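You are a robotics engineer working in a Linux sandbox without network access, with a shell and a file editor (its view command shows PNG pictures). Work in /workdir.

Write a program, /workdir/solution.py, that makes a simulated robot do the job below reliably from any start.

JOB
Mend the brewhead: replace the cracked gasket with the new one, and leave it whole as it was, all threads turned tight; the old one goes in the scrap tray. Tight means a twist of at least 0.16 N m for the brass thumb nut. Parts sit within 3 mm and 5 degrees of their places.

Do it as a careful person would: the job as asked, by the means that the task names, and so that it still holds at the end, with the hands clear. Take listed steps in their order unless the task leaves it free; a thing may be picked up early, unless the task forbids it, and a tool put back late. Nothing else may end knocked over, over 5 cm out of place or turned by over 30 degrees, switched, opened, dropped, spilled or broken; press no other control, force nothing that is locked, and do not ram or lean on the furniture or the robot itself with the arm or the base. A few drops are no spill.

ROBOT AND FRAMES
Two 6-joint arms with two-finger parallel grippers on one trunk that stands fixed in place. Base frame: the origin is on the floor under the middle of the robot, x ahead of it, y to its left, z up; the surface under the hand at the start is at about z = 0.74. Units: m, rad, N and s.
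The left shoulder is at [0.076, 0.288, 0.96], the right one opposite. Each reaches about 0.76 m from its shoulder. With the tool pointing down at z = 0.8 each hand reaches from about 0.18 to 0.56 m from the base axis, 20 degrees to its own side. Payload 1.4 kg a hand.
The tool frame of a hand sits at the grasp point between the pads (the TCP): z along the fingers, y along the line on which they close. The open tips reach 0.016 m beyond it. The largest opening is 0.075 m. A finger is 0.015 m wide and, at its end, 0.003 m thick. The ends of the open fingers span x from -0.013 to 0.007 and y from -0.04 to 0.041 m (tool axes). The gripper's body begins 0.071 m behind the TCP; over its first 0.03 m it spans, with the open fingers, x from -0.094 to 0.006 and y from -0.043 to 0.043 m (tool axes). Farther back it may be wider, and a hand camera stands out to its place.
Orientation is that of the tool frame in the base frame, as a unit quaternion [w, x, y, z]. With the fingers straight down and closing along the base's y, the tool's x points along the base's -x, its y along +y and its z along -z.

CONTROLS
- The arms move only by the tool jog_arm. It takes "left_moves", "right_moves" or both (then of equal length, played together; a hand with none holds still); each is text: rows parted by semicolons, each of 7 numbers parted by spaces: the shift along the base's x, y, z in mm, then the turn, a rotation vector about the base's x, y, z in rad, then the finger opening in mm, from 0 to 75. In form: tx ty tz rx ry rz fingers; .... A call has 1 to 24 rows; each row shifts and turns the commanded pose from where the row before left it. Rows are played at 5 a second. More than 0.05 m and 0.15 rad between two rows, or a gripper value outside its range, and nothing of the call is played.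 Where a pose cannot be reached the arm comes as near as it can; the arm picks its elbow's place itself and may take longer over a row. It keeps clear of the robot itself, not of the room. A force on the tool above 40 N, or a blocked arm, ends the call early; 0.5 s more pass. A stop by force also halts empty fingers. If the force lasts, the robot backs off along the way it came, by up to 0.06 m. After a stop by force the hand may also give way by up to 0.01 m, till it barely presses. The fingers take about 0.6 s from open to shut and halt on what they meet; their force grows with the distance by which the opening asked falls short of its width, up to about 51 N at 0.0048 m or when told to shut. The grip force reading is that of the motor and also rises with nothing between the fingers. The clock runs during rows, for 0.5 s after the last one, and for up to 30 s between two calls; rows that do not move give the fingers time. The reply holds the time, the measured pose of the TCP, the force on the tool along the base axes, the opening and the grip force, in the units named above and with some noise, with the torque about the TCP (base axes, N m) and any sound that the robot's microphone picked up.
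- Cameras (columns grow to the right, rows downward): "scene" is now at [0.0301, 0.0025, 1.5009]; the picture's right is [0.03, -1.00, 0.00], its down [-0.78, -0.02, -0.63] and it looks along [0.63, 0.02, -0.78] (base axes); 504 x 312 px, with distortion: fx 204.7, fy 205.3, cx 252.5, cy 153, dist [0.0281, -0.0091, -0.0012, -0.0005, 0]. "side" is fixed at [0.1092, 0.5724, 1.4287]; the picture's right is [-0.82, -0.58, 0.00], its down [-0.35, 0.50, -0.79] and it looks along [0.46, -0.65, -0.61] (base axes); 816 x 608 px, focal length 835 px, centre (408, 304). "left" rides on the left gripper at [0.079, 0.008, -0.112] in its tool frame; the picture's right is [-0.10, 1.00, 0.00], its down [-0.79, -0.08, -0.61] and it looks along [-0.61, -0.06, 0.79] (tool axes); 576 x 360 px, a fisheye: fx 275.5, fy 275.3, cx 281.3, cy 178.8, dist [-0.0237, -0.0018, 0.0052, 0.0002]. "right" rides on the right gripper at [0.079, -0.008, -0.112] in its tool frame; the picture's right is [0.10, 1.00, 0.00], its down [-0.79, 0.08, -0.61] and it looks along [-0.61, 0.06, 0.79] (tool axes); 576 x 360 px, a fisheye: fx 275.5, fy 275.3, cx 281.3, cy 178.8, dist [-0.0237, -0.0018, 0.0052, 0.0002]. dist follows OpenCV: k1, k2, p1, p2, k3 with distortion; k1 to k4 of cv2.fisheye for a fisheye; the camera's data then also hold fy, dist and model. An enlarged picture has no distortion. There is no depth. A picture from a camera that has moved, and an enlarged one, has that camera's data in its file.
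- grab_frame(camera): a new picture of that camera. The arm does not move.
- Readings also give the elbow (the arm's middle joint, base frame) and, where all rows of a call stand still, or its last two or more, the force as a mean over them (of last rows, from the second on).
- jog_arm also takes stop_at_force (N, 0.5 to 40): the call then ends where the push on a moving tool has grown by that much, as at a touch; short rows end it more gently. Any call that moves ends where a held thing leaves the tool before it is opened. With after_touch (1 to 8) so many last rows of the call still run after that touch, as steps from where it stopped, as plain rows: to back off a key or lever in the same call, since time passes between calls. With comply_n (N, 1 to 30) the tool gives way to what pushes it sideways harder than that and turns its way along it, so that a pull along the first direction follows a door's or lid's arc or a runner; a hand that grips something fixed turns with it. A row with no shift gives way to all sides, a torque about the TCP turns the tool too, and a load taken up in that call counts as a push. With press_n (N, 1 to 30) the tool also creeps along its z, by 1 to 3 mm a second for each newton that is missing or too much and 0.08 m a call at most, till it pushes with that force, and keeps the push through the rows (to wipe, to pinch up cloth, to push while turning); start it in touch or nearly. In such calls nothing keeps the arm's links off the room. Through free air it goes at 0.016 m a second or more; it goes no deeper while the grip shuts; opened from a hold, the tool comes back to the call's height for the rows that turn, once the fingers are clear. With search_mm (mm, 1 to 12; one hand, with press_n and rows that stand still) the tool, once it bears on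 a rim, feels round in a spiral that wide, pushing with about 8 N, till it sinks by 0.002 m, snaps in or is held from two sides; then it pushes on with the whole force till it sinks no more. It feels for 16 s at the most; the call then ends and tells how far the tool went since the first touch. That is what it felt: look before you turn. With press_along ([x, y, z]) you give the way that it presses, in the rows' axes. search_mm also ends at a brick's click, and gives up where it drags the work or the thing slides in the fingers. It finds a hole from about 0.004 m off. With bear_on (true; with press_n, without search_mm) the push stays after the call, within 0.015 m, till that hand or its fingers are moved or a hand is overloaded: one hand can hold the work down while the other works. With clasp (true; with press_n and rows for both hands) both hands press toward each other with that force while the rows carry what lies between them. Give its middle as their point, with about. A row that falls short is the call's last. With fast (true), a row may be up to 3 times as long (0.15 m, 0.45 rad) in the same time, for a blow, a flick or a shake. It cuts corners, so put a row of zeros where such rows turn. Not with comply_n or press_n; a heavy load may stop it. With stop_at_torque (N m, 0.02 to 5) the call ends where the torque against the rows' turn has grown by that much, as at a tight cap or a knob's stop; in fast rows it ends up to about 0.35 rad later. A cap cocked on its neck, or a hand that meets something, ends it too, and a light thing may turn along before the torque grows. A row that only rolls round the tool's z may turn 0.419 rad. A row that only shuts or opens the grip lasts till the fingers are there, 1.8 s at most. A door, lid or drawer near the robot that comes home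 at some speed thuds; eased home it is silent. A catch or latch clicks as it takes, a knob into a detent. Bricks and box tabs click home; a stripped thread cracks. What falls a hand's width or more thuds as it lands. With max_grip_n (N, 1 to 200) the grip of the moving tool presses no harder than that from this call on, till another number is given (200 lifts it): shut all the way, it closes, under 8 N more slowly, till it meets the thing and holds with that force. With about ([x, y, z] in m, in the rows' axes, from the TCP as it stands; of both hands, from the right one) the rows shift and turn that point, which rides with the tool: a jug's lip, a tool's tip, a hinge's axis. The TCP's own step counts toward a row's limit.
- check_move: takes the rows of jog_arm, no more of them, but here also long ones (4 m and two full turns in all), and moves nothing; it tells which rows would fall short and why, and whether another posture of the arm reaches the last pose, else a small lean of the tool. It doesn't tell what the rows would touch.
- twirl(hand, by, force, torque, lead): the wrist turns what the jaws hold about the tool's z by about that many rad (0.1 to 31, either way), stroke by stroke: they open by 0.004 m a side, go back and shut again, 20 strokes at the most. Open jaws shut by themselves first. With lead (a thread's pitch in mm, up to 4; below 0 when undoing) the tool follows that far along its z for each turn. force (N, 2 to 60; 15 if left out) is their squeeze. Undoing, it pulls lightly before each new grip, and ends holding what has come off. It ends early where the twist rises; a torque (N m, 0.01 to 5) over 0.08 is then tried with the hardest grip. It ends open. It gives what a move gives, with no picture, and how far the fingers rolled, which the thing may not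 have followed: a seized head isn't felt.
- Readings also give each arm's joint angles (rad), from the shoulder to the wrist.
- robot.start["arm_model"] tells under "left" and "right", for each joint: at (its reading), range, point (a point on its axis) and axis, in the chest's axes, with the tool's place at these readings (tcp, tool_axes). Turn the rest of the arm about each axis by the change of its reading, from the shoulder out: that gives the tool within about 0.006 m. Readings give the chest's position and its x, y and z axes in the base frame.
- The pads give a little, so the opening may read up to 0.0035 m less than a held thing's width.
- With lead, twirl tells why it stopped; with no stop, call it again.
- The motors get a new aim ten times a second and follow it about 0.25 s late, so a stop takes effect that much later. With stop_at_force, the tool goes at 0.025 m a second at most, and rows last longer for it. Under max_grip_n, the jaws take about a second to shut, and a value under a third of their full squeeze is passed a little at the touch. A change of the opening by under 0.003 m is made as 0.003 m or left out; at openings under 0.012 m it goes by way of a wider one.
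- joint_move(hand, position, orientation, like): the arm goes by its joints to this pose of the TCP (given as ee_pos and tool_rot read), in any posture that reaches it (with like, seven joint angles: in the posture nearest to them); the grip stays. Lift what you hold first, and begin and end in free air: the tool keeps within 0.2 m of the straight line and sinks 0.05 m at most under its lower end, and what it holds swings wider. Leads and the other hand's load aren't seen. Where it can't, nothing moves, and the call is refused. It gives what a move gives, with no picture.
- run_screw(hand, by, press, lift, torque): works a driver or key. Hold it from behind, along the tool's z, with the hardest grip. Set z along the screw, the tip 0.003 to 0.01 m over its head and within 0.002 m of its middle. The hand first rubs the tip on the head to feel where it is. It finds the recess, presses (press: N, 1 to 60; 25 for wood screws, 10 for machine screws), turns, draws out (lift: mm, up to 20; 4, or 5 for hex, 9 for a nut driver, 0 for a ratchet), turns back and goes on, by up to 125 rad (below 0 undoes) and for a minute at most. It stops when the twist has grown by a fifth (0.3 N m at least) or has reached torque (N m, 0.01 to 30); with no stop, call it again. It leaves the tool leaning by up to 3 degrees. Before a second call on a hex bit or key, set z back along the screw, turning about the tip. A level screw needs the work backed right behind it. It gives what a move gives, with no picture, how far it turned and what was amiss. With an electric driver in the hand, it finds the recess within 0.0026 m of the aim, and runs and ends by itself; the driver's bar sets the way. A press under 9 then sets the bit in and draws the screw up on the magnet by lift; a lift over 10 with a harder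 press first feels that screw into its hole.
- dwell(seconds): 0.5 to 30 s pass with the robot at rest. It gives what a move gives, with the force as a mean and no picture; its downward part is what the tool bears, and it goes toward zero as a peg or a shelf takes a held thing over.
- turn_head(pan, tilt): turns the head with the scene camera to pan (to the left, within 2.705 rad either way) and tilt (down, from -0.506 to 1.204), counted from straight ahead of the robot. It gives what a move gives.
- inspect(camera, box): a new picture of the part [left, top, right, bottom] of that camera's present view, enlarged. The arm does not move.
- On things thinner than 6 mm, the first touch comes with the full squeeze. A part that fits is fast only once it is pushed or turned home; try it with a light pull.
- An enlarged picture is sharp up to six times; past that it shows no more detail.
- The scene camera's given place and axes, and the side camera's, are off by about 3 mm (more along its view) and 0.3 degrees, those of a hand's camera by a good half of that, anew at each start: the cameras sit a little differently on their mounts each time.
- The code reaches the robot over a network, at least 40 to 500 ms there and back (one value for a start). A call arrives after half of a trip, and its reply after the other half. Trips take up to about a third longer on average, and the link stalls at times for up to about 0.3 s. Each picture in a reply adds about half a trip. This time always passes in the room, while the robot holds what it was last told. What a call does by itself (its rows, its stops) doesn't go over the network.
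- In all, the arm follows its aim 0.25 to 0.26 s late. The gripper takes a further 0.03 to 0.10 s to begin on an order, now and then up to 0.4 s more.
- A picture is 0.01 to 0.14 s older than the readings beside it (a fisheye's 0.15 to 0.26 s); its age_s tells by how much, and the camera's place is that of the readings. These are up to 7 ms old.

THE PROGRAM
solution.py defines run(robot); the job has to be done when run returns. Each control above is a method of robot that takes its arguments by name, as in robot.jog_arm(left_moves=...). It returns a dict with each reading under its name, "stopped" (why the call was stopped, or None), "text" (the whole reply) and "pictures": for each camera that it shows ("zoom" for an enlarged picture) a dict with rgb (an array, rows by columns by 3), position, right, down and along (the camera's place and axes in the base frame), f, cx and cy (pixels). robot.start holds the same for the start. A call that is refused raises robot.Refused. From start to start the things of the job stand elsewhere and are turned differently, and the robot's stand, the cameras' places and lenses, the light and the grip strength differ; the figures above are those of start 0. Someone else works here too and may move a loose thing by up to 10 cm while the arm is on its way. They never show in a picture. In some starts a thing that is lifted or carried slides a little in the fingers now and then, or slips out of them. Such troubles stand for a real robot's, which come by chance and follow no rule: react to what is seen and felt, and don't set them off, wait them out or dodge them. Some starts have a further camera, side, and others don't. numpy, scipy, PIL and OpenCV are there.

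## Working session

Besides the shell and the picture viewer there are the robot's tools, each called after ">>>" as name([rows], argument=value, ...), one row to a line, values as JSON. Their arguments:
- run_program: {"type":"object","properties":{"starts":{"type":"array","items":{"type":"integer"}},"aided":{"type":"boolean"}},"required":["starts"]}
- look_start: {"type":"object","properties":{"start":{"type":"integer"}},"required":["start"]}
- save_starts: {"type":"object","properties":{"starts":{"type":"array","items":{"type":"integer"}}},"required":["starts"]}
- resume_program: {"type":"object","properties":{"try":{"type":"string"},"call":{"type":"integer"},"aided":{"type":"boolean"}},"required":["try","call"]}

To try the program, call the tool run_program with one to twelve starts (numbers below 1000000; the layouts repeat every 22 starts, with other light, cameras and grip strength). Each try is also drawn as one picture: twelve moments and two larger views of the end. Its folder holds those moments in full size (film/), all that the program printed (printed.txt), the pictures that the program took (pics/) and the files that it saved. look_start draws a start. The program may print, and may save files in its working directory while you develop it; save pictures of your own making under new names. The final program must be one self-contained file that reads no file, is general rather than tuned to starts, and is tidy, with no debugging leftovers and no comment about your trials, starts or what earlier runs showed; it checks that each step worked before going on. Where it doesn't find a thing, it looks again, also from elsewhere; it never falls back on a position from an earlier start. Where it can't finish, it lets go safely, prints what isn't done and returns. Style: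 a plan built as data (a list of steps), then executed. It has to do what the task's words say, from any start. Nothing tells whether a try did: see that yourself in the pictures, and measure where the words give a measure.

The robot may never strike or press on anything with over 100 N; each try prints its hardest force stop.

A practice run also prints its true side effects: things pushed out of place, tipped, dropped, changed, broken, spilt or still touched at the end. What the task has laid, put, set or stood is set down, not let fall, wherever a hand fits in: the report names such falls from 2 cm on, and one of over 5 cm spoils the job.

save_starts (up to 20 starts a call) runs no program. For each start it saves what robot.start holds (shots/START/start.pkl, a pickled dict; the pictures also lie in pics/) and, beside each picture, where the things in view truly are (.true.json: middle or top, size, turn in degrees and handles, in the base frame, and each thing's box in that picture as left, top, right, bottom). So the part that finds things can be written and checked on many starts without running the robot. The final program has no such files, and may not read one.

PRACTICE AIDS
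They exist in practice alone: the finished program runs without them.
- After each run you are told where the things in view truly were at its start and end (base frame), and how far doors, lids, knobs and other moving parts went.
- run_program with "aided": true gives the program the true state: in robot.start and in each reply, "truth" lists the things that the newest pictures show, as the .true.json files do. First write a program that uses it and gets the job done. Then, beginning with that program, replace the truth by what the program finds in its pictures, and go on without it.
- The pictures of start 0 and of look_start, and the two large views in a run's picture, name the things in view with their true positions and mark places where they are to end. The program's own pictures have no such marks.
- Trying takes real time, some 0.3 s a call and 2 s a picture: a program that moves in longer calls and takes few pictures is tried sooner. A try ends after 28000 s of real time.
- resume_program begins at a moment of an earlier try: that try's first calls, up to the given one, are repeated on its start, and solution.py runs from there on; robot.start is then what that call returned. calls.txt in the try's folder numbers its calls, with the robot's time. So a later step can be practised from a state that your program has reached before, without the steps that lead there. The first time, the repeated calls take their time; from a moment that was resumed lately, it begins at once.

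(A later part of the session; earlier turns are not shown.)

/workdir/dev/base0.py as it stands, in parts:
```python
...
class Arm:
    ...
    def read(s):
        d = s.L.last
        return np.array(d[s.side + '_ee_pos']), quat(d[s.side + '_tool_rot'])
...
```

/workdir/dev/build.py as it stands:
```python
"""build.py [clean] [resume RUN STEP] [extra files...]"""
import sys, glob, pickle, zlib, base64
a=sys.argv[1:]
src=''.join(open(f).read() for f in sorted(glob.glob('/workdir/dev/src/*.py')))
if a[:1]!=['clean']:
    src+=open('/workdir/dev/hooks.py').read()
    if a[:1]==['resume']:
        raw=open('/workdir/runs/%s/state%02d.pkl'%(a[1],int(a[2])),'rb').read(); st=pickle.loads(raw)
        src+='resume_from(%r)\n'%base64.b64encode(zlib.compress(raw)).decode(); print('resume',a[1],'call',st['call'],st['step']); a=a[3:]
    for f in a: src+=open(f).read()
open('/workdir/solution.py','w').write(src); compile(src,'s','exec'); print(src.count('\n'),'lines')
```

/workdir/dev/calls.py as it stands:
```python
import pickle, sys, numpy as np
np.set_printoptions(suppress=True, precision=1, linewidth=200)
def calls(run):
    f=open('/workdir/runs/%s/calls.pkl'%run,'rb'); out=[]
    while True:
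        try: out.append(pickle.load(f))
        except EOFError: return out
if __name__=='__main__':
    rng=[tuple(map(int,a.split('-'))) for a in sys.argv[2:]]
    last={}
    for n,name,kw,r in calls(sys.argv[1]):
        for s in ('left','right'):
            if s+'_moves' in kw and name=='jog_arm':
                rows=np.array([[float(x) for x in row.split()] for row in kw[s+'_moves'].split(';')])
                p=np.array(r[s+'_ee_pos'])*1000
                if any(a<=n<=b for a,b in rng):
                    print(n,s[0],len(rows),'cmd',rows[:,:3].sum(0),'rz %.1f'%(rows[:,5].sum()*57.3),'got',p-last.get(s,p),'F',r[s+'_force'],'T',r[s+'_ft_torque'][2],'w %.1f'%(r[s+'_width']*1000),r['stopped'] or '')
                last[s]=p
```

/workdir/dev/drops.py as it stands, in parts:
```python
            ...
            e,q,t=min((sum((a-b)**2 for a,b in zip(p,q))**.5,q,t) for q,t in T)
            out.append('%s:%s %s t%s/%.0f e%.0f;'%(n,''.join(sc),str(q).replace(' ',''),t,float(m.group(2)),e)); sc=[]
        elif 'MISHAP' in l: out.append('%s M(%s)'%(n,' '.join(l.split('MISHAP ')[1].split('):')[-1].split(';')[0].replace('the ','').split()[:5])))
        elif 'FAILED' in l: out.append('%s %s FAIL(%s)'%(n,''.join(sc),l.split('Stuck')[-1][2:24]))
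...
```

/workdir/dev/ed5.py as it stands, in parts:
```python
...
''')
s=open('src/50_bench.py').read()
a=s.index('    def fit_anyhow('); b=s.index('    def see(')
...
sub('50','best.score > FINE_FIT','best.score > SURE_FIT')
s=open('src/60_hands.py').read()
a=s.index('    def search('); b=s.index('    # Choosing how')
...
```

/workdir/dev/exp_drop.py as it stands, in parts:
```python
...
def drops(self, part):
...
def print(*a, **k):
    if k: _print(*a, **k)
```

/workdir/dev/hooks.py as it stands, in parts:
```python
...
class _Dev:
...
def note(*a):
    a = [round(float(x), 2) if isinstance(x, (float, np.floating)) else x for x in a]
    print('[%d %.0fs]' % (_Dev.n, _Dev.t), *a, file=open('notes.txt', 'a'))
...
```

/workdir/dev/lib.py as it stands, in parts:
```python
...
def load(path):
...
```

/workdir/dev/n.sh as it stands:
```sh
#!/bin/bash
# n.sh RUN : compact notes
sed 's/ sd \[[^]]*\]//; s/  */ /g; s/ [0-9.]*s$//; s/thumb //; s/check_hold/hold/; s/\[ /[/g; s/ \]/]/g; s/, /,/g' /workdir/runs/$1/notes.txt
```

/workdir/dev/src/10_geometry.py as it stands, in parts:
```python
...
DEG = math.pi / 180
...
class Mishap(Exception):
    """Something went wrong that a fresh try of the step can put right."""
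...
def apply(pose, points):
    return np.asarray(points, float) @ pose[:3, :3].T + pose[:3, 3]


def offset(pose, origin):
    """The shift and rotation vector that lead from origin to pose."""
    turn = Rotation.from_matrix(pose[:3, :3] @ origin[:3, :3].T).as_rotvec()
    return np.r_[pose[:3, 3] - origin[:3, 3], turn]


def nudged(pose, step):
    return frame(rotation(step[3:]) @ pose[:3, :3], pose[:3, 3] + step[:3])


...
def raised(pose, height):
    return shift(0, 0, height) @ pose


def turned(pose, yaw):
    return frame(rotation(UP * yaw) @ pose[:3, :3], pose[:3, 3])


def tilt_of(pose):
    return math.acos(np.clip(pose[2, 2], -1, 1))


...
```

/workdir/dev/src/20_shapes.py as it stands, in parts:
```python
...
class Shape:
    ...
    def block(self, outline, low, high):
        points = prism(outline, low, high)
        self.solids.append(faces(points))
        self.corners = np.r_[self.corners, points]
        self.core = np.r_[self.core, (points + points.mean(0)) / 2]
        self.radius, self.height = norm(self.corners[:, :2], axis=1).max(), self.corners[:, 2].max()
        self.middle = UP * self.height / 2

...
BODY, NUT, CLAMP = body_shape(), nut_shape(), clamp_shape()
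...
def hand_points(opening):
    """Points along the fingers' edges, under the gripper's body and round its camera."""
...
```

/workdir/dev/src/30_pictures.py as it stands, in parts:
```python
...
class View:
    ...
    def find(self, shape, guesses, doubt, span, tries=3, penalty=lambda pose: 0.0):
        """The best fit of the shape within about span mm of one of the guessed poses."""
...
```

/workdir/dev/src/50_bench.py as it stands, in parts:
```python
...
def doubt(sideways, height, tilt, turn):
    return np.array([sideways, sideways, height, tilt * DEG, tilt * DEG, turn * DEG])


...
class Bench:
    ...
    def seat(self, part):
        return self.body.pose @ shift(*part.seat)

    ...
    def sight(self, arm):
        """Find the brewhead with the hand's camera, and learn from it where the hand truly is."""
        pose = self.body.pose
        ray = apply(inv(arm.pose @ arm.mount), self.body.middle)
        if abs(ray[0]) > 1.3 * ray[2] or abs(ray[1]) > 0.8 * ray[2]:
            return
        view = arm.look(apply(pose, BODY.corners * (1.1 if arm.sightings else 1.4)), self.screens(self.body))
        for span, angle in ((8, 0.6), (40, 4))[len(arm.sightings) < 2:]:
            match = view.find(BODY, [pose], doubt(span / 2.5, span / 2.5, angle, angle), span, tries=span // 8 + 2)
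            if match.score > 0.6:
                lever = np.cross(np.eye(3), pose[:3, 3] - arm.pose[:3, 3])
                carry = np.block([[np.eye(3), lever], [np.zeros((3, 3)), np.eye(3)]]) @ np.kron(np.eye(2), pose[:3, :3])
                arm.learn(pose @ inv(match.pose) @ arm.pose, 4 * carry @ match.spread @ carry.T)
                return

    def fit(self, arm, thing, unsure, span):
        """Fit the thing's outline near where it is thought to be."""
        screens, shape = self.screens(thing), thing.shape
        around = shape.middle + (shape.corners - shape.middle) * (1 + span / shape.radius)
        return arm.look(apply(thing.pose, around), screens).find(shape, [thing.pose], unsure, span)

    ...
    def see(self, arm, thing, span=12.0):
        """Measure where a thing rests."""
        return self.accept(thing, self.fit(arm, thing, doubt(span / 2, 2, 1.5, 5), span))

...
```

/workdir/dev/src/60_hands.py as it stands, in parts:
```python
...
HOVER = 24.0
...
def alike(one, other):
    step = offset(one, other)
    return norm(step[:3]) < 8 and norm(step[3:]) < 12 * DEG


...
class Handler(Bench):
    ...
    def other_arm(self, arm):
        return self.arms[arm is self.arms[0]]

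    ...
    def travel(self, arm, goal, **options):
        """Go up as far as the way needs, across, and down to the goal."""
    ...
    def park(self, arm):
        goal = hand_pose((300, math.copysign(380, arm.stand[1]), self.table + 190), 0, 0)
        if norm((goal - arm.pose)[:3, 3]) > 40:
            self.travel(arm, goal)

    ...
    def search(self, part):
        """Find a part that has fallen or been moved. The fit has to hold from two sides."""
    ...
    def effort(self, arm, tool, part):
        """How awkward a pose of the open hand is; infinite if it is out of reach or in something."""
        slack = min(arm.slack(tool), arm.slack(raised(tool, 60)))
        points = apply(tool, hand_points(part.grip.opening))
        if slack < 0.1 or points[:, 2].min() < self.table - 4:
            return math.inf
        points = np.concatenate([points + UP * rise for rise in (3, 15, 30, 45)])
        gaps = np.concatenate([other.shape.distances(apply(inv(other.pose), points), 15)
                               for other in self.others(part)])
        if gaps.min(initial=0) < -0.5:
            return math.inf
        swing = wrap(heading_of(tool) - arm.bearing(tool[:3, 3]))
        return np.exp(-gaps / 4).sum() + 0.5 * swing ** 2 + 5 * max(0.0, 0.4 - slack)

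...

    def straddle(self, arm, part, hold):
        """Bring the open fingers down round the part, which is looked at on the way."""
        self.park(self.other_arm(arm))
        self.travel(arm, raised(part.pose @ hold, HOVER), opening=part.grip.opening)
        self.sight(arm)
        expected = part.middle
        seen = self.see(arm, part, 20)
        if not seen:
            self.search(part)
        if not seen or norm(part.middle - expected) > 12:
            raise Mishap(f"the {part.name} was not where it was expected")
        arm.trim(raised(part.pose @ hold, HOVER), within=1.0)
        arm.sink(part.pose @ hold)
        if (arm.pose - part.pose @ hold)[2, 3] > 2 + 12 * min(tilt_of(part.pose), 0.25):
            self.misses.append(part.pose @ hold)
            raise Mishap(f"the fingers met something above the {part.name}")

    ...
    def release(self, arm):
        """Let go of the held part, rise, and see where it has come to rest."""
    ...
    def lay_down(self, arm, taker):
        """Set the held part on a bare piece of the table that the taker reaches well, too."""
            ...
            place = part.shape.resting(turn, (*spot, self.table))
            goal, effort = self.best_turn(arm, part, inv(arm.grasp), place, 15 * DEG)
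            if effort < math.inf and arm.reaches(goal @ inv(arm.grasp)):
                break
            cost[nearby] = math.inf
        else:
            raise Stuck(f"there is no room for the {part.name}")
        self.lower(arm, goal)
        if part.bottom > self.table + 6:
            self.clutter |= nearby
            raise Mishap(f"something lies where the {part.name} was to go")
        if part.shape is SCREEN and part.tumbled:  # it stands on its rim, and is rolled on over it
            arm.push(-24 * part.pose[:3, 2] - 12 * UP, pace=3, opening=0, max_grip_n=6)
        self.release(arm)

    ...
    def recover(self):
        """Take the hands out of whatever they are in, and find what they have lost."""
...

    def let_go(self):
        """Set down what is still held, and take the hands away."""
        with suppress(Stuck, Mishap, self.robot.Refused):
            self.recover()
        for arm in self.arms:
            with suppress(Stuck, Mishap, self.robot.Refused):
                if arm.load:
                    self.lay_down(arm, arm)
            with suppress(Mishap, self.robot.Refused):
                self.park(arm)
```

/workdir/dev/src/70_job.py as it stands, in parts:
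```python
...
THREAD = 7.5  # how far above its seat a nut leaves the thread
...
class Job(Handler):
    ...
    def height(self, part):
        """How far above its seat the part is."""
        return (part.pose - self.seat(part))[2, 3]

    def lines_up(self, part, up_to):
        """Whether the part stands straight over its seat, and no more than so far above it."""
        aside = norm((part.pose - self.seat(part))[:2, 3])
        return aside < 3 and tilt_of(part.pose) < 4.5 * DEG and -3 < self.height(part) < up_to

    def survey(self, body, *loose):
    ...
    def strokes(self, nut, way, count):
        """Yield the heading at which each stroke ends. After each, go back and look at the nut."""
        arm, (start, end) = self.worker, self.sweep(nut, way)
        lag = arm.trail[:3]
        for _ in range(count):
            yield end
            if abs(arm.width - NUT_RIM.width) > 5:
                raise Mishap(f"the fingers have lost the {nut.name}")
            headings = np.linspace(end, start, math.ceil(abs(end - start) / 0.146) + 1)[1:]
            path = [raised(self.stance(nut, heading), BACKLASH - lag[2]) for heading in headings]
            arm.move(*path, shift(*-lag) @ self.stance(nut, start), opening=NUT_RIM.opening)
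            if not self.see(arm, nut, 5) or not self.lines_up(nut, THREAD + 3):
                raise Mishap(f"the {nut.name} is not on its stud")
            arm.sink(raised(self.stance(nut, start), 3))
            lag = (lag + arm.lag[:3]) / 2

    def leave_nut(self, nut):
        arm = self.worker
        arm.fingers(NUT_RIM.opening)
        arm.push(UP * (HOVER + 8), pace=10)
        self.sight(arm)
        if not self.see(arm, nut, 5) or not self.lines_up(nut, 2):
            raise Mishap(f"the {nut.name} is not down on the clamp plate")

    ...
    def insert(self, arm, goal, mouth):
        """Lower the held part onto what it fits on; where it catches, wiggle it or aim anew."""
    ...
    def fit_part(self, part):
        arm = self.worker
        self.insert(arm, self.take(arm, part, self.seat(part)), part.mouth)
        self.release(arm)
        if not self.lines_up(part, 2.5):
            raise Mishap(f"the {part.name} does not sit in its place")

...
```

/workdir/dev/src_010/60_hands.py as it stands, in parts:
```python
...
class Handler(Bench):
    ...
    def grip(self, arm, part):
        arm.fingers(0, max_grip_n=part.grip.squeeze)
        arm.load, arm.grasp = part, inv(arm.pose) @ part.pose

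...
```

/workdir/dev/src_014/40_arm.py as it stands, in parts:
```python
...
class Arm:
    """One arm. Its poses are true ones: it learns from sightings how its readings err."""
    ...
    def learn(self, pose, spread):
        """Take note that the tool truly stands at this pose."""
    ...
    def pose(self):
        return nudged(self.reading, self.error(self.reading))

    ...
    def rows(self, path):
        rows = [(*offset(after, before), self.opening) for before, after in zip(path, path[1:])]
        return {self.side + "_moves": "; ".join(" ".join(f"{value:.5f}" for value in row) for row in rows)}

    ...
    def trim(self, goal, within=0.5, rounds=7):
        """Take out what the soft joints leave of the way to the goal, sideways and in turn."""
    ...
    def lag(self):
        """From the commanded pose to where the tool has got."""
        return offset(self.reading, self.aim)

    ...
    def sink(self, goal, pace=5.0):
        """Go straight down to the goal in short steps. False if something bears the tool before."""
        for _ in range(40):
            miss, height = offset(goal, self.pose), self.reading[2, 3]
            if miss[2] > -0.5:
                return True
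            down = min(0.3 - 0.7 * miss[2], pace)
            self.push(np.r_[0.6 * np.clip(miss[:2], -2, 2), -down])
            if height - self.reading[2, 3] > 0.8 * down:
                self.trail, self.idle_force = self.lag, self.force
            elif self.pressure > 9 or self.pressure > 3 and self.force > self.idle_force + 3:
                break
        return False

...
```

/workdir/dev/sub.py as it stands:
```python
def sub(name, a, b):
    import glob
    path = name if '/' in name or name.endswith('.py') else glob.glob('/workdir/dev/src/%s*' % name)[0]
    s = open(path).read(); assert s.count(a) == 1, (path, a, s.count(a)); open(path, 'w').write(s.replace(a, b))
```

```bash
cd /workdir/dev; cat > ed7.py <<'E'
from sub import sub
s=open('src/50_bench.py').read()
a=s.index('        for span, angle in (('); b=s.index('    def fit(self')
sub('50',s[a:b],'''        match = view.find(BODY, [pose], doubt(3.2, 3.2, 0.6, 0.6), 8)
        if match.score < 0.6 or len(arm.sightings) < 2:
            guesses = [turned(raised(pose, rise), yaw * DEG) for rise in (0, -15, 15) for yaw in (0, -5, 5)]
            rough = view.find(BODY, guesses, doubt(16, 16, 4, 4), 50, tries=15)
            match = view.find(BODY, [rough.pose], doubt(16, 16, 4, 4), 8)
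        if match.score > 0.6:
            lever = np.cross(np.eye(3), pose[:3, 3] - arm.pose[:3, 3])
            carry = np.block([[np.eye(3), lever], [np.zeros((3, 3)), np.eye(3)]]) @ np.kron(np.eye(2), pose[:3, :3])
            arm.learn(pose @ inv(match.pose) @ arm.pose, 4 * carry @ match.spread @ carry.T)

''')
sub('70','''    def lines_up(self, part, up_to):
        """Whether the part stands straight over its seat, and no more than so far above it."""
        aside = norm((part.pose - self.seat(part))[:2, 3])
        return aside < 3 and tilt_of(part.pose) < 4.5 * DEG and -3 < self.height(part) < up_to
''','''    def lines_up(self, part, up_to, within=4.5):
        """Whether the part stands straight over its seat, and no more than so far above it."""
        aside = norm((part.pose - self.seat(part))[:2, 3])
        return aside < within and tilt_of(part.pose) < 4.5 * DEG and -within < self.height(part) < up_to

    def seen_in_line(self, part, up_to):
        """Look whether the part lines up. Where it seems a little off, gauge the arm anew and look again."""
        for within in (2, 3, 4.5):
            if self.see(self.worker, part, 6) and self.lines_up(part, up_to, within):
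                return True
            self.sight(self.worker)
        return False
''')
sub('70','if not self.see(arm, nut, 5) or not self.lines_up(nut, THREAD + 3):','if not self.seen_in_line(nut, THREAD + 3):')
sub('70','if not self.see(arm, nut, 5) or not self.lines_up(nut, 2):','if not self.seen_in_line(nut, 2):')
sub('70','if not self.lines_up(part, 2.5):','if not (self.lines_up(part, 2) or self.seen_in_line(part, 2.5)):')
sub('60','''points[:, 2].min() < self.table - 4:''','''points[:, 2].min() < self.table - (12 if arm.load else 4):''')
sub('60','''        if part.bottom > self.table + 6:
''','''        if min(part.bottom, apply(arm.pose, hand_points(arm.width))[:, 2].min()) > self.table + 6:
''')
s=open('src/60_hands.py').read()
a=s.index('    def let_go(')
sub('60',s[a:],'''    def let_go(self):
        """Set down what is still held, if need be right where it is, and take the hands away."""
        regardless = suppress(Stuck, Mishap, self.robot.Refused)
        with regardless:
            self.recover()
        for arm in self.arms:
            with regardless:
                if arm.load:
                    self.lay_down(arm, arm)
            with regardless:
                if arm.load:
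                    arm.sink(raised(arm.pose, self.table - arm.pose[2, 3]))
                    self.release(arm)
        for arm in self.arms:
            with regardless:
                self.park(arm)


''')
E
python3 ed7.py; for r in 70 76 77; do ./n.sh 016_start$r | grep -A30 -m1 'MISHAP stopped' | grep 'find.*\(NUT\|SCREEN\|GASKET\)\|FOUND\|likely' | cut -c1-48 | head -6 | tr '\n' ' '; echo; done; python3 - <<'E'
import sys,glob; sys.path.insert(0,'/workdir/dev')
from calls import calls
import numpy as np
for run in sorted(glob.glob('/workdir/runs/016_start*')):
    o=[]; F=[]
    for n,name,kw,r in calls(run.split('/')[-1]):
        if name=='jog_arm':
            side='left' if 'left_moves' in kw else 'right'; rows=np.array([[float(x) for x in w.split()] for w in kw[side+'_moves'].split(';')])
            if len(rows)==24 and (abs(rows[1:,2:6])<1e-4).all(): o.append(n)
            F.append((round(np.linalg.norm(r[side+'_force'])),n))
    print(run[-2:],'wiggles',o,'F',sorted(F)[-3:])
E
```

```text
[542 998s] find f0542_145_NUT score 0.20 moved [ [547 1007s] likely_places first nut [(335,123),( [552 1015s] find f0552_147_NUT score 0.96 moved  [557 1023s] find f0557_149_NUT score 0.93 moved  [557 1023s] search FOUND first nut [344.3 131.3  [561 1031s] find f0561_151_NUT score 0.98 moved  
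[502 764s] find f0502_130_SCREEN score 0.42 move [507 770s] likely_places shower screen [(341,330 [512 775s] find f0512_132_SCREEN score 0.95 move [517 780s] find f0517_134_SCREEN score 0.91 move [517 780s] search FOUND shower screen [348. 336. [521 786s] find f0521_136_SCREEN score 0.95 move 
[425 770s] find f0425_115_GASKET score 0.27 move [430 779s] likely_places new gasket [(458,9),(42 [435 788s] find f0435_117_GASKET score 0.98 move [441 804s] find f0441_119_GASKET score 0.98 move [441 804s] search FOUND new gasket [443.6 -2.7 7 [446 822s] find f0446_120_GASKET score 0.99 move 
66 wiggles [] F [(11, 85), (11, 117), (11, 556)]
67 wiggles [408, 425, 443, 466, 598] F [(11, 594), (12, 112), (14, 771)]
68 wiggles [] F [(13, 96), (13, 105), (13, 114)]
69 wiggles [423] F [(12, 618), (13, 578), (13, 615)]
70 wiggles [] F [(11, 640), (11, 729), (14, 304)]
71 wiggles [452, 612] F [(12, 101), (12, 110), (12, 114)]
72 wiggles [452, 549, 657] F [(12, 78), (12, 210), (12, 733)]
73 wiggles [455, 548, 650] F [(12, 103), (13, 96), (13, 111)]
74 wiggles [] F [(11, 215), (11, 544), (11, 571)]
75 wiggles [711] F [(11, 674), (12, 97), (12, 100)]
76 wiggles [428, 448, 467] F [(12, 672), (13, 678), (14, 803)]
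77 wiggles [481] F [(12, 623), (12, 629), (13, 128)]
```

```bash
cd /workdir/dev; ./n.sh 016_start67 | awk -F'[][ ]' '$2>=388 && $2<=475' | grep 'hold\|sink\|STEP\|see\|trim' | sed 's/ idle.*//; s/shower //' | cut -c1-105;  ./n.sh 016_start76 | awk -F'[][ ]' '$2>=415 && $2<=475' | grep 'hold\|STEP\|see' | sed 's/ idle.*//; s/shower //' | cut -c1-105
```

```text
[388 844s] hold w 9.4 new gasket [551.7 131. 828.4] y0 t0.8 | [551,130,829] y-77.0 t1
[390 849s] trim [-0.4 0.6 -1.7 -0.2 0.1 0.1]
[395 855s] sink True [-0.5 0.3 -0.7 -0. 0.2 0.1] pressure 0.0 F 0.7
[397 855s] hold w 9.4 new gasket [549.5 130.5 805.8] y0 t0.2 | [550,131,807] y-77.0 t0
[400 861s] trim [0.3 -0.1 -1.2 0. 0. -0.2]
[406 869s] sink False [0.3 -0.3 10.1 -0.1 -0.6 -0.1] pressure 8.1 F 7.3
[407 869s] hold w 9.4 new gasket [550.5 129.7 797.8] y-0 t0.7 | [551,130,799] y-77.0 t1
[410 880s] sink False [0.7 0.4 9.8 -0.1 -0.8 0.1] pressure 10.74 F 6.6
[411 880s] hold w 9.4 new gasket [550.6 130.3 797.8] y0 t0.9 | [551,130,799] y-77.0 t1
[414 882s] hold w 9.4 new gasket [546. 131.6 801.2] y0 t0.4 | [546,132,801] y-77.0 t0
[420 892s] trim [-0.1 0. 0.4 0.1 -0.1 -0.1]
[423 896s] sink False [0.4 0.1 10.6 0. -0. 0.1] pressure 5.3 F 3.8
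[424 896s] hold w 9.4 new gasket [550.5 130.2 797.9] y0 t0.1 | [550,130,799] y-77.0 t0
[427 907s] sink False [0.5 -0.5 9.9 -0. -0. 0.2] pressure 10.58 F 6.6
[428 907s] hold w 9.4 new gasket [550.6 130. 797.4] y0 t0.1 | [550,130,799] y-77.0 t0
[431 910s] hold w 9.4 new gasket [547.4 131.2 803.] y0 t1.1 | [547,131,803] y-77.0 t1
[436 918s] trim [0.1 0.4 -0.3 -0.2 -0.1 -0.1]
[441 924s] sink False [2.3 -1. 11.5 -0.6 -1.2 0.] pressure 11.3 F 3.6
[442 924s] hold w 9.4 new gasket [552.5 128.8 799.] y0 t1.3 | [552,129,801] y-77.0 t1
[445 936s] sink False [1.6 -0.1 10.4 -0.3 -1.2 0.1] pressure 10.17 F 3.9
[446 936s] hold w 9.4 new gasket [551.9 129.9 798.4] y0 t1.4 | [551,129,800] y-78.0 t1
[449 938s] hold w 9.4 new gasket [549.8 130.2 808.4] y0 t0.9 | [549,130,809] y-78.0 t1
[456 949s] trim [0.2 -1.3 1.9 -0.1 0.1 -0.1]
[464 959s] sink False [1.2 -0.2 9.6 -0.3 -0.5 0.] pressure 8.2 F 6.3
[465 959s] hold w 9.4 new gasket [551. 129.6 797.6] y0 t0.8 | [550,128,799] y-78.0 t1
[468 970s] sink False [0.7 -0.4 9.7 -0.6 -0.5 0.3] pressure 10.66 F 7.8
[469 970s] hold w 9.4 new gasket [550.8 129.5 797.2] y0 t0.9 | [550,129,799] y-77.0 t1
[474 976s] see True new gasket [550.4 131.1 795.7] y0 t0.0 | [550,130,796] y-78.0 t0
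[474 976s] ==== STEP 8 put the screen back
[475 976s] best_hold left screen 38 25 -46
[420 672s] hold w 9.2 new gasket [549.2 130.2 806.3] y-0 t0.2 | [549,130,807] y-67.0 t0
[427 678s] hold w 9.2 new gasket [551.5 129.6 798.3] y0 t0.4 | [551,129,799] y-67.0 t0
[431 687s] hold w 9.2 new gasket [551.3 129.7 797.9] y0 t0.5 | [551,130,799] y-66.0 t0
[434 688s] hold w 9.2 new gasket [549.5 130.4 804.1] y0 t0.5 | [549,130,804] y-67.0 t1
[447 699s] hold w 8.8 new gasket [551.3 129.5 798.2] y0 t1.4 | [551,130,799] y-67.0 t1
[451 708s] hold w 8.8 new gasket [551.1 129.6 797.8] y0 t1.5 | [551,130,799] y-66.0 t1
[454 710s] hold w 8.8 new gasket [549.9 130.1 806.7] y0 t0.6 | [550,131,807] y-66.0 t1
[466 720s] hold w 8.8 new gasket [550.5 129.7 797.8] y-0 t0.7 | [551,131,799] y-67.0 t1
[470 729s] hold w 8.8 new gasket [550.5 129.5 797.2] y0 t0.7 | [551,131,799] y-66.0 t1
[475 733s] see True new gasket [550. 130.6 795.7] y0 t0.0 | [550,130,796] y-66.0 t0
[475 733s] ==== STEP 8 put the screen back
```

```bash
cd /workdir/dev; python3 - <<'E'
from sub import sub
sub('70','(part.pose - goal)[2, 3] < 1.8 and','(part.pose - goal)[2, 3] < (3.3 if attempt else 1.8) and')
E
cat > exp_slip.py <<'E'
import random
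_send0 = Arm.send
def _send_slip(self, aims, *a, **k):
    rnd = random.Random(int(self.reading[0, 3] * 1000) + _Dev.n)
    carry, lift = len(aims) > 5 and 'max_grip_n' not in k and len(aims) != 34, k.get('pace') == 6
    if self.load and (carry and rnd.random() < .22 or lift and rnd.random() < .08):
        if carry: _send0(self, aims[:rnd.randint(1, min(len(aims), 9))], *a, **k)
        else: _send0(self, [nudged(self.aim, offset(aims[0], self.aim) * rnd.uniform(.5, 1))], *a, **k)
        w = self.width
        _send0(self, [], rest=1, opening=min(w + 10, 75)); _send0(self, [raised(self.aim, 22)]); _send0(self, [], rest=1, opening=0)
        note('DROPPED', self.load.name, 'carry' if carry else 'lift'); self.stopped = 'x'
        raise Mishap('x')
    return _send0(self, aims, *a, **k)
Arm.send = _send_slip
_print = print
def print(*a, **k):
    if k: _print(*a, **k)
    elif not a[0].startswith('Trying'): _print(a[0][:90])
E
sed -i "s/elif 'MISHAP' in l:/elif 'MISHAP' in l and not l.endswith('MISHAP x'):/" drops.py
python3 - <<'E'
s=open('/workdir/dev/drops.py').read()
s=s.replace("""out.append('%s:%s %s t%s/%.0f e%.0f;'%(n,''.join(sc),str(q).replace(' ',''),t,float(m.group(2)),e))""","""out.append('%s:%s (%.0f,%.0f,%.0f) t%.0f%s;'%(n,''.join(sc) if len(sc)>3 else '',*p,float(m.group(2)),' e%.0f/t%s'%(e,t) if t!='?' and e>3.5 else ''))""").replace("'\\n DROP '","'|'").replace("score ([\\d.]+)","score -?([\\d.]+)")
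open('/workdir/dev/drops.py','w').write(s)
E
python3 build.py exp_slip.py
```

```text
1702 lines
```

>>> run_program(starts=[88,90,91,93,95,96,97,99], aided=true)

```text
start 88: the program ran to its end; ended at 1410 s after 874 calls; force stops 0; side effects: none; picture: runs/017_start88/film.png
truly, at the start (base frame, m): new gasket middle [0.496, -0.061, 0.746], turned -95.0 degrees; shower screen middle [0.55, 0.13, 0.807], turned -90.0 degrees; black clamp plate middle [0.55, 0.13, 0.81], turned -90.0 degrees; brass thumb nut middle [0.55, 0.176, 0.824], turned -90.0 degrees; brass thumb nut middle [0.55, 0.084, 0.824], turned -90.0 degrees; cracked gasket middle [0.55, 0.13, 0.796], turned -90.0 degrees; scrap tray top [0.55, -0.19, 0.744], turned -90.0 degrees; scrap tray middle [0.55, -0.19, 0.752], turned -90.0 degrees
truly, at the end (base frame, m): new gasket middle [0.55, 0.13, 0.796], turned -94.0 degrees; shower screen middle [0.551, 0.129, 0.807], turned -87.0 degrees; black clamp plate middle [0.551, 0.131, 0.81], turned -90.0 degrees; brass thumb nut middle [0.55, 0.176, 0.824], turned 80.0 degrees; brass thumb nut middle [0.55, 0.084, 0.824], turned 54.0 degrees; cracked gasket middle [0.552, -0.19, 0.75], turned -86.0 degrees; scrap tray top [0.55, -0.19, 0.744], turned -90.0 degrees; scrap tray middle [0.55, -0.19, 0.752], turned -90.0 degrees
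The brewhead is mended, and the cracked gasket lies in the scrap tray.

start 90: the program ran to its end; ended at 1682 s after 1051 calls; force stops 0; side effects: none; picture: runs/017_start90/film.png
truly, at the start (base frame, m): new gasket middle [0.477, -0.054, 0.746], turned -84.0 degrees; shower screen middle [0.55, 0.13, 0.807], turned -90.0 degrees; black clamp plate middle [0.55, 0.13, 0.81], turned -90.0 degrees; brass thumb nut middle [0.55, 0.176, 0.824], turned -90.0 degrees; brass thumb nut middle [0.55, 0.084, 0.824], turned -90.0 degrees; cracked gasket middle [0.55, 0.13, 0.796], turned -90.0 degrees; scrap tray top [0.55, -0.19, 0.744], turned -90.0 degrees; scrap tray middle [0.55, -0.19, 0.752], turned -90.0 degrees
truly, at the end (base frame, m): new gasket middle [0.55, 0.13, 0.796], turned -84.0 degrees; shower screen middle [0.55, 0.13, 0.807], turned -89.0 degrees; black clamp plate middle [0.549, 0.13, 0.81], turned -89.0 degrees; brass thumb nut middle [0.55, 0.176, 0.824], turned -4.0 degrees; brass thumb nut middle [0.55, 0.084, 0.824], turned 26.0 degrees; cracked gasket middle [0.556, -0.194, 0.75], turned -79.0 degrees; scrap tray top [0.552, -0.19, 0.744], turned -90.0 degrees; scrap tray middle [0.552, -0.19, 0.752], turned -90.0 degrees
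The brewhead is mended, and the cracked gasket lies in the scrap tray.

start 91: the program ran to its end; ended at 1839 s after 1044 calls; force stops 0; side effects: none; picture: runs/017_start91/film.png
truly, at the start (base frame, m): new gasket middle [0.457, -0.047, 0.746], turned -113.0 degrees; shower screen middle [0.55, 0.13, 0.807], turned -90.0 degrees; black clamp plate middle [0.55, 0.13, 0.81], turned -90.0 degrees; brass thumb nut middle [0.55, 0.176, 0.824], turned -90.0 degrees; brass thumb nut middle [0.55, 0.084, 0.824], turned -90.0 degrees; cracked gasket middle [0.55, 0.13, 0.796], turned -90.0 degrees; scrap tray top [0.55, -0.19, 0.744], turned -90.0 degrees; scrap tray middle [0.55, -0.19, 0.752], turned -90.0 degrees
truly, at the end (base frame, m): new gasket middle [0.55, 0.129, 0.796], turned -112.0 degrees; shower screen middle [0.55, 0.129, 0.807], turned -111.0 degrees; black clamp plate middle [0.55, 0.129, 0.81], turned -89.0 degrees; brass thumb nut middle [0.55, 0.176, 0.824], turned -161.0 degrees; brass thumb nut middle [0.55, 0.084, 0.824], turned 22.0 degrees; cracked gasket middle [0.553, -0.191, 0.75], turned -88.0 degrees; scrap tray top [0.55, -0.19, 0.744], turned -90.0 degrees; scrap tray middle [0.55, -0.19, 0.752], turned -90.0 degrees
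The brewhead is mended, and the cracked gasket lies in the scrap tray.

start 93: the program ran to its end; ended at 1901 s after 1104 calls; force stops 0; side effects: none; picture: runs/017_start93/film.png
truly, at the start (base frame, m): new gasket middle [0.484, -0.087, 0.746], turned -85.0 degrees; shower screen middle [0.55, 0.13, 0.807], turned -90.0 degrees; black clamp plate middle [0.55, 0.13, 0.81], turned -90.0 degrees; brass thumb nut middle [0.55, 0.176, 0.824], turned -90.0 degrees; brass thumb nut middle [0.55, 0.084, 0.824], turned -90.0 degrees; cracked gasket middle [0.55, 0.13, 0.796], turned -90.0 degrees; scrap tray top [0.55, -0.19, 0.744], turned -90.0 degrees; scrap tray middle [0.55, -0.19, 0.752], turned -90.0 degrees; leaflet middle [0.738, 0.221, 0.873], turned -79.0 degrees
truly, at the end (base frame, m): 
The brewhead is mended, and the cracked gasket lies in the scrap tray.

start 95: the program ran to its end; ended at 1961 s after 1070 calls; force stops 0; side effects: none; picture: runs/017_start95/film.png
truly, at the start (base frame, m): new gasket middle [0.453, -0.023, 0.746], turned -98.0 degrees; shower screen middle [0.55, 0.13, 0.807], turned -90.0 degrees; black clamp plate middle [0.55, 0.13, 0.81], turned -90.0 degrees; brass thumb nut middle [0.55, 0.176, 0.824], turned -90.0 degrees; brass thumb nut middle [0.55, 0.084, 0.824], turned -90.0 degrees; cracked gasket middle [0.55, 0.13, 0.796], turned -90.0 degrees; scrap tray top [0.55, -0.19, 0.744], turned -90.0 degrees; scrap tray middle [0.55, -0.19, 0.752], turned -90.0 degrees
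truly, at the end (base frame, m): new gasket middle [0.551, 0.13, 0.796], turned -98.0 degrees; shower screen middle [0.551, 0.131, 0.807], turned -89.0 degrees; black clamp plate middle [0.55, 0.131, 0.81], turned -90.0 degrees; brass thumb nut middle [0.55, 0.176, 0.824], turned 63.0 degrees; brass thumb nut middle [0.55, 0.084, 0.824], turned -51.0 degrees; cracked gasket middle [0.553, -0.19, 0.75], turned -84.0 degrees; scrap tray top [0.55, -0.19, 0.744], turned -90.0 degrees; scrap tray middle [0.55, -0.19, 0.752], turned -90.0 degrees
The brewhead is mended, and the cracked gasket lies in the scrap tray.

start 96: the program ran to its end; ended at 1865 s after 1110 calls; force stops 0; side effects: none; picture: runs/017_start96/film.png
truly, at the start (base frame, m): new gasket middle [0.459, -0.066, 0.746], turned -76.0 degrees; shower screen middle [0.55, 0.13, 0.807], turned -90.0 degrees; black clamp plate middle [0.55, 0.13, 0.81], turned -90.0 degrees; brass thumb nut middle [0.55, 0.176, 0.824], turned -90.0 degrees; brass thumb nut middle [0.55, 0.084, 0.824], turned -90.0 degrees; cracked gasket middle [0.55, 0.13, 0.796], turned -90.0 degrees; scrap tray top [0.55, -0.19, 0.744], turned -90.0 degrees; scrap tray middle [0.55, -0.19, 0.752], turned -90.0 degrees
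truly, at the end (base frame, m): new gasket middle [0.551, 0.13, 0.796], turned -75.0 degrees; shower screen middle [0.551, 0.13, 0.807], turned -86.0 degrees; black clamp plate middle [0.551, 0.131, 0.81], turned -90.0 degrees; brass thumb nut middle [0.55, 0.176, 0.824], turned 72.0 degrees; brass thumb nut middle [0.55, 0.084, 0.824], turned 103.0 degrees; cracked gasket middle [0.552, -0.192, 0.75], turned -81.0 degrees; scrap tray top [0.55, -0.19, 0.744], turned -90.0 degrees; scrap tray middle [0.55, -0.19, 0.752], turned -90.0 degrees
The brewhead is mended, and the cracked gasket lies in the scrap tray.

start 97: the program ran to its end; ended at 421 s after 280 calls; force stops 0; side effects: none; picture: runs/017_start97/film.png
truly, at the start (base frame, m): new gasket middle [0.484, -0.006, 0.746], turned -54.0 degrees; shower screen middle [0.55, 0.13, 0.807], turned -90.0 degrees; black clamp plate middle [0.55, 0.13, 0.81], turned -90.0 degrees; brass thumb nut middle [0.55, 0.176, 0.824], turned -90.0 degrees; brass thumb nut middle [0.55, 0.084, 0.824], turned -90.0 degrees; cracked gasket middle [0.55, 0.13, 0.796], turned -90.0 degrees; scrap tray top [0.55, -0.19, 0.744], turned -90.0 degrees; scrap tray middle [0.55, -0.19, 0.752], turned -90.0 degrees
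truly, at the end (base frame, m): new gasket middle [0.484, -0.006, 0.746], turned -54.0 degrees; shower screen middle [0.55, 0.13, 0.807], turned -90.0 degrees; black clamp plate middle [0.55, 0.13, 0.81], turned -90.0 degrees; brass thumb nut middle [0.55, 0.176, 0.824], turned -90.0 degrees; brass thumb nut middle [0.625, 0.063, 0.748], turned -105.0 degrees; cracked gasket middle [0.55, 0.13, 0.796], turned -90.0 degrees; scrap tray top [0.55, -0.19, 0.744], turned -90.0 degrees; scrap tray middle [0.55, -0.19, 0.752], turned -90.0 degrees
Stopped: 8 tries have failed. Not done: take off the first thumb nut; take off the second

start 99: the program ran to its end; ended at 457 s after 271 calls; force stops 0; side effects: none; picture: runs/017_start99/film.png
truly, at the start (base frame, m): new gasket middle [0.461, -0.012, 0.746], turned -54.0 degrees; shower screen middle [0.55, 0.13, 0.807], turned -90.0 degrees; black clamp plate middle [0.55, 0.13, 0.81], turned -90.0 degrees; brass thumb nut middle [0.55, 0.176, 0.824], turned -90.0 degrees; brass thumb nut middle [0.55, 0.084, 0.824], turned -90.0 degrees; cracked gasket middle [0.55, 0.13, 0.796], turned -90.0 degrees; scrap tray top [0.55, -0.19, 0.744], turned -90.0 degrees; scrap tray middle [0.55, -0.19, 0.752], turned -90.0 degrees
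truly, at the end (base frame, m): new gasket middle [0.461, -0.012, 0.746], turned -54.0 degrees; shower screen middle [0.55, 0.13, 0.807], turned -90.0 degrees; black clamp plate middle [0.549, 0.13, 0.81], turned -90.0 degrees; brass thumb nut middle [0.55, 0.176, 0.824], turned -90.0 degrees; brass thumb nut middle [0.704, -0.008, 0.748], turned 17.0 degrees; cracked gasket middle [0.55, 0.13, 0.796], turned -90.0 degrees; scrap tray top [0.55, -0.19, 0.744], turned -90.0 degrees; scrap tray middle [0.55, -0.19, 0.752], turned -90.0 degrees
Stopped: the first thumb nut is nowhere to be seen. Not done: take off the first thumb nut
```

```bash
cd /workdir/dev; python3 drops.py 017; ./n.sh 017_start97 | tail -14 | grep -v BODY | cut -c1-140;  ./n.sh 017_start99 | grep likely | tail -3
```

```text
== 017_start88 |gasket carry 362: (468,-95,751) t16; |gasket carry 401: (555,-204,749) t0; |screen carry 518: (358,259,752) t0;
== 017_start90 219 M(held thing left tool) 244: (359,259,749) t178; 244 M(second nut has not come) |nut carry 276: (344,262,749) t178; 322: (402,196,755) t90; 404 M(held thing left tool) 416: (446,69,746) t0; |new gasket carry 484: (503,18,745) t0; 579 M(held thing left tool) 591: (433,304,745) t0; |nut carry 672: (442,115,749) t0; |nut lift 694 M(first nut has not come) 883: (397,127,749) t0;
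== 017_start91 |nut lift 250: (413,256,753) t90; 250 M(second nut has not come) 294: (416,198,749) t0; |gasket carry 431: (382,1,747) t0; |gasket carry 466: (548,-195,748) t0; 557 M(held thing left tool) 578: (566,377,752) t180; 633: (498,330,752) t0;
== 017_start93 |nut carry 150: (466,115,747) t0; |nut carry 294: (406,195,748) t178; 337: (405,204,755) t90; |gasket carry 468: (415,-13,745) t0; |clamp lift 651 M(clamp plate has not come) |clamp carry 683: (467,279,745) t0; |nut carry 786: (384,150,749) t0; 946: (397,138,749) t0;
== 017_start95 |clamp carry 269: (483,255,745) t0; |gasket carry 406: (444,-54,753) t19; |gasket lift 438: (439,-52,753) t18; 438 M(cracked gasket has not come) |gasket carry 469: (476,-91,745) t0; |gasket lift 495 M(cracked gasket has not come) |gasket carry 527: (481,-106,745) t0; |gasket carry 558: (476,-108,745) t0; 756 M(held thing left tool) 777: (445,44,748) t0; |nut carry 817: (473,-12,748) t0;
== 017_start96 |screen lift 306: (548,132,811) t8; 306 M(shower screen has not come) |gasket carry 370: (536,133,799) t8; 431: (450,76,746) t0; 431 M(cracked gasket was not where) |nut lift 645: (384,148,754) t90; 645 M(first nut has not come) 691: (405,128,749) t0; |nut carry 724: (392,135,752) t46; |nut carry 788: (458,113,748) t0;
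== 017_start97 |nut lift 152: (624,58,749) t0 e5/t0; 152 M(first nut has not come) 170: (622,62,748) t0; 170 M(first nut was not where) 188: (623,63,750) t0; 188 M(first nut was not where) 206: (622,62,749) t0; 206 M(first nut was not where) 224: (622,63,749) t0; 224 M(first nut was not where) 242: (624,63,750) t0; 242 M(first nut was not where) 260: (624,63,750) t0; 260 M(first nut was not where) 278: (625,62,751) t0; 278 M(first nut was not where) 278  FAIL(8 tries have failed'))
== 017_start99 51 M(fingers met something above first) 62 M(fingers met something above first) |nut lift 270 .47.14.00.47.33.00.19.40.32.00.38.41.49 FAIL(the first nut is nowhe)
[264 402s] find f0264_076_NUT score 0.27 moved [22.2 -20.6 3.8 -0.2 -0.4 0.]
[264 402s] see False first nut [624.3 62.6 750.5] y0 t0.0 | [550,176,824] y-90.0 t0 [625,63,748] y-105.0 t0
[265 402s] reaches False [615.9 60.4 872.7] yaw 156.7 tilt 155.0
[266 402s] reaches False [618. 59.5 872.4] yaw 156.7 tilt 170.0
[267 402s] reaches False [620.3 58.5 871.] yaw 156.7 tilt 175.0
[271 408s] find f0271_077_NUT score 0.88 moved [2.2 1.2 0.4 -0.1 -0.2 0.]
[272 408s] reaches False [620.4 64. 872.7] yaw 116.9 tilt 155.0
[273 408s] reaches False [621.4 62. 872.4] yaw 116.9 tilt 170.0
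[274 408s] reaches False [622.5 59.8 872.1] yaw 116.9 tilt 175.0
[278 414s] find f0278_078_NUT score 0.93 moved [-1.8 -1.3 1.7 0.2 -0.8 0.1]
[278 414s] search FOUND first nut [624.6 62.4 750.6] y0 t0.0 | [550,176,824] y-90.0 t0 [625,63,748] y-105.0 t0
[278 414s] MISHAP the first nut was not where it was expected
[278 414s] FAILED Stuck('8 tries have failed')
[186 339s] likely_places first nut [(680,-12),(620,96),(545,462)]
[216 376s] likely_places first nut [(683,-12),(389,426),(530,-261)]
[246 418s] likely_places first nut [(680,-9),(404,-429),(560,-456)]
```

```bash
cd /workdir/dev; ./n.sh 017_start99 | grep 'sink\|trim' | head -7 | cut -c1-150; python3 calls.py 017_start99 47-51 | cut -c1-110; python3 calls.py 017_start99 59-62 | cut -c1-110; cat ../runs/01[67]_start*/notes.txt | grep -c 'met something'
```

```text
[48 67s] trim [2.7 -1.7 5.8 -0.1 -0.8 0.]
[51 69s] sink False [3.1 -0.6 16. -0.2 -0.7 0.] pressure 9.6 F 1.6 idle 0.9 trail [-1.7 2. -5.8 0.7 0.5 0.1]
[61 84s] trim [-0.3 -0. -0. 0.1 -0.1 0.2]
[62 85s] sink False [1.7 -2. 22.7 0. -0.3 0.] pressure 9.44 F 1.3 idle 0.9 trail [-1.7 2. -5.8 0.7 0.5 0.1]
[70 96s] trim [0.5 0.8 1.2 0.1 -0.1 0.]
[76 103s] sink True [0.2 0.4 0.4 0.1 -0.2 0.] pressure 0.0 F -0.3 idle -0.3 trail [0.5 1.2 3.7 0. -0.3 0.]
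[80 111s] sink True [-0. -1. -3.2 0.1 -0.3 0.3] pressure 0.09 F 0.2 idle -0.3 trail [0.5 1.2 3.7 0. -0.3 0.]
47 l 1 cmd [ 1.5 -0.5  1.9] rz 0.0 got [0.8 0.6 2.1] F [-10.6, 2.5, -1.2] T 0.01 w 45.8 
48 l 1 cmd [ 0.7 -1.1  0. ] rz -0.0 got [ 3.3 -2.8  7.1] F [-4.9, 1.5, -1.2] T -0.01 w 45.8 
49 l 1 cmd [-1.2  1.  -5. ] rz 0.0 got [ -4.1   2.1 -13.5] F [6.2, -1.8, 0.9] T 0.01 w 45.8 
50 l 1 cmd [ 1.2 -0.3 -5. ] rz 0.0 got [ 1.6 -0.7  0.2] F [1.6, -0.3, 0.4] T 0.02 w 45.8 
51 l 1 cmd [ 0.3  0.1 -5. ] rz 0.0 got [ 3.5 -0.4 -0.6] F [0.5, -0.1, 1.6] T 0.02 w 45.8 
60 l 1 cmd [-0.4 -0.1 -2.6] rz -0.1 got [-3.2  1.2 -9.1] F [2.3, -0.8, 1.0] T 0.0 w 45.8 
61 l 1 cmd [ 2.4 -1.4  2. ] rz -0.1 got [ 2.6 -1.6  3.8] F [-3.2, 0.7, -0.1] T 0.02 w 45.8 
62 l 1 cmd [ 0.2  0.  -5. ] rz 0.0 got [ 1.9 -1.9 -1.3] F [6.3, -2.0, 1.3] T -0.02 w 45.8 
2
```

```bash
cd /workdir/dev; cat > ed8.py <<'E'
from sub import sub
s=open('src/60_hands.py').read()
a=s.index('    def straddle('); b=s.index('        arm.trim(raised(part.pose @ hold, HOVER), within=1.0)')
sub('60',s[a:b],'''    def hover(self, arm, part, hold):
        self.park(self.other_arm(arm))
        self.travel(arm, raised(part.pose @ hold, HOVER), opening=part.grip.opening)
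        self.sight(arm)

    def straddle(self, arm, part, hold):
        """Bring the open fingers down round the part, which is looked at on the way."""
        expected = part.pose
        self.hover(arm, part, hold)
        seen = self.see(arm, part, 20)
        if not seen:
            self.search(part)
        if not alike(part.pose, expected):
            raise Mishap(f"the {part.name} was not where it was expected")
        if not seen:
            self.hover(arm, part, hold)
''')
sub('60','norm(step[:3]) < 8 and','norm(step[:3]) < 10 and')
sub('40','''            if height - self.reading[2, 3] > 0.8 * down:
                self.trail, self.idle_force = self.lag, self.force
            elif self.pressure > 9 or self.pressure > 3 and self.force > self.idle_force + 3:
                break
''','''            followed = (height - self.reading[2, 3]) / down
            if 0.8 < followed < 1.5:
                self.trail, self.idle_force = self.lag, self.force
            if followed < 0.8 and self.pressure > (3 if self.force > self.idle_force + 3 else 13):
                break
''')
E
python3 ed8.py; python3 - <<'E'
import glob,re,numpy as np
for r in sorted(glob.glob('/workdir/runs/01[67]_start*')):
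    t=open(r+'/notes.txt').read()
    S=np.array([[float(x) for x in (m[0].split()[2],m[1],m[2],m[3],m[4].split()[2])] for m in re.findall(r'sink True \[([^\]]*)\] pressure (\S+) F (\S+) idle (\S+) trail \[([^\]]*)\]',t)])
    T=np.array([np.hypot(*[float(x) for x in m.split()[:2]]) for m in re.findall(r'trim \[([^\]]*)\]',t)])
    print(r[-2:],'over',np.percentile(S[:,0],[0,20,50]).round(1),'trail',np.percentile(S[:,4],[0,50,100]).round(0),'idle max',S[:,3].max(),'trim',np.percentile(T,[90,100]).round(1))
E
```

```text
66 over [-6.4 -4.1 -2.8] trail [-9.  1.  4.] idle max 2.9 trim [1.2 1.6]
67 over [-6.5 -4.  -2.6] trail [-8.  3.  4.] idle max 2.6 trim [1.  1.6]
68 over [-8.3 -4.8 -3.4] trail [0. 2. 6.] idle max 0.7 trim [1.3 1.6]
69 over [-8.7 -4.5 -2.4] trail [-4.  2.  8.] idle max 1.5 trim [1.1 1.4]
70 over [-6.5 -3.5 -2.3] trail [-2.  4.  7.] idle max 2.4 trim [0.9 1.9]
71 over [-7.  -4.1 -2.4] trail [-4.  4.  4.] idle max 2.2 trim [1.4 2. ]
72 over [-5.7 -3.8 -2.2] trail [-4.  2.  6.] idle max 1.7 trim [0.9 2.5]
73 over [-6.3 -4.1 -2.6] trail [-10.   2.   4.] idle max 2.7 trim [0.9 1.3]
74 over [-7.1 -4.1 -2.4] trail [-5.  4.  8.] idle max 2.2 trim [1.  1.2]
75 over [-6.4 -3.9 -2.3] trail [-4.  3.  7.] idle max 2.5 trim [1.4 1.6]
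76 over [-9.4 -2.8 -1.7] trail [-3.  4. 20.] idle max 1.3 trim [1. 2.]
77 over [-9.5 -4.1 -2.4] trail [-8.  1.  5.] idle max 2.6 trim [1.  1.2]
88 over [-6.6 -3.8 -2.2] trail [-1.  4.  7.] idle max 2.0 trim [1.  1.8]
90 over [-7.1 -3.7 -2.4] trail [-4.  3.  5.] idle max 2.5 trim [1.  1.9]
91 over [-6.6 -3.8 -2.3] trail [-4.  6.  6.] idle max 2.8 trim [1.2 1.9]
93 over [-5.8 -3.7 -2. ] trail [1. 4. 8.] idle max 1.8 trim [1.4 2. ]
95 over [-6.  -3.6 -2. ] trail [-3.  5. 12.] idle max 1.9 trim [1.  1.4]
96 over [-7.5 -4.3 -2.4] trail [-8.  1.  4.] idle max 2.0 trim [1.5 1.8]
97 over [-6.2 -4.6 -3.1] trail [3. 3. 3.] idle max 0.4 trim [0.6 0.6]
99 over [-8.9 -5.2 -3.2] trail [-1.  4.  4.] idle max 1.1 trim [2.7 3.2]
```

```bash
cd /workdir/dev; ./n.sh 017_start95 | grep 'sink' | awk '{if ($(NF-3)>10) print}' | head -2 | cut -c1-130; ./n.sh 016_start76 | grep 'sink\|stroke' | grep -B3 -A1 -m1 'trail \[[^ ]* [^ ]* \(19\|20\)' | cut -c1-130; python3 - <<'E'
from sub import sub
sub('40','if 0.8 < followed < 1.5:','if down > 2.5 and 0.8 < followed < 1.5 and self.lag[2] < 10:')
sub('70','lag = (lag + arm.lag[:3]) / 2','lag = np.clip((lag + arm.lag[:3]) / 2, -10, 10)')
E
```

```text
[149 327s] sink True [0.1 -0.2 -1.3 0.1 0. -0.1] pressure 0.0 F 1.0 idle 1.0 trail [1.6 -1.6 10.7 0.4 -0.3 -0.3]
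[153 337s] sink True [0.4 0.1 -1.2 0.5 -0.4 -0.4] pressure 2.34 F 0.8 idle 1.0 trail [1.6 -1.6 10.7 0.4 -0.3 -0.3]
[214 454s] sink True [-0.8 0.2 -3.8 0. -0.3 -0.4] pressure 1.56 F 1.0 idle -0.6 trail [1.3 -4.9 17.8 0. -0.3 -0.3]
[218 460s] stroke miss [-0.8 0.2 -0.8] lag [0.5 -3.8 19.4] -> [-2. -3.1 8.1 -0.1 0.9 -0.5] dz 25.08 w 26.9 F -1.8 T 0.02
[232 473s] sink False [0.1 0.5 7.4 -0. -0.3 -0.] pressure 7.3 F 7.7 idle 0.1 trail [-1.3 -4.3 17.6 -0.3 0.2 -0.3]
[254 494s] sink True [-0.4 -0.4 -0.3 0.1 -0.1 0.2] pressure 0.0 F 1.1 idle 1.1 trail [0. -4.2 19.4 -0. -0.1 -0.5]
[272 512s] sink False [-0.1 0.4 8.8 -0.3 -0.3 -0.] pressure 9.5 F 7.5 idle 1.8 trail [-1.7 -3.2 18.4 0. 0.2 -0.3]
```

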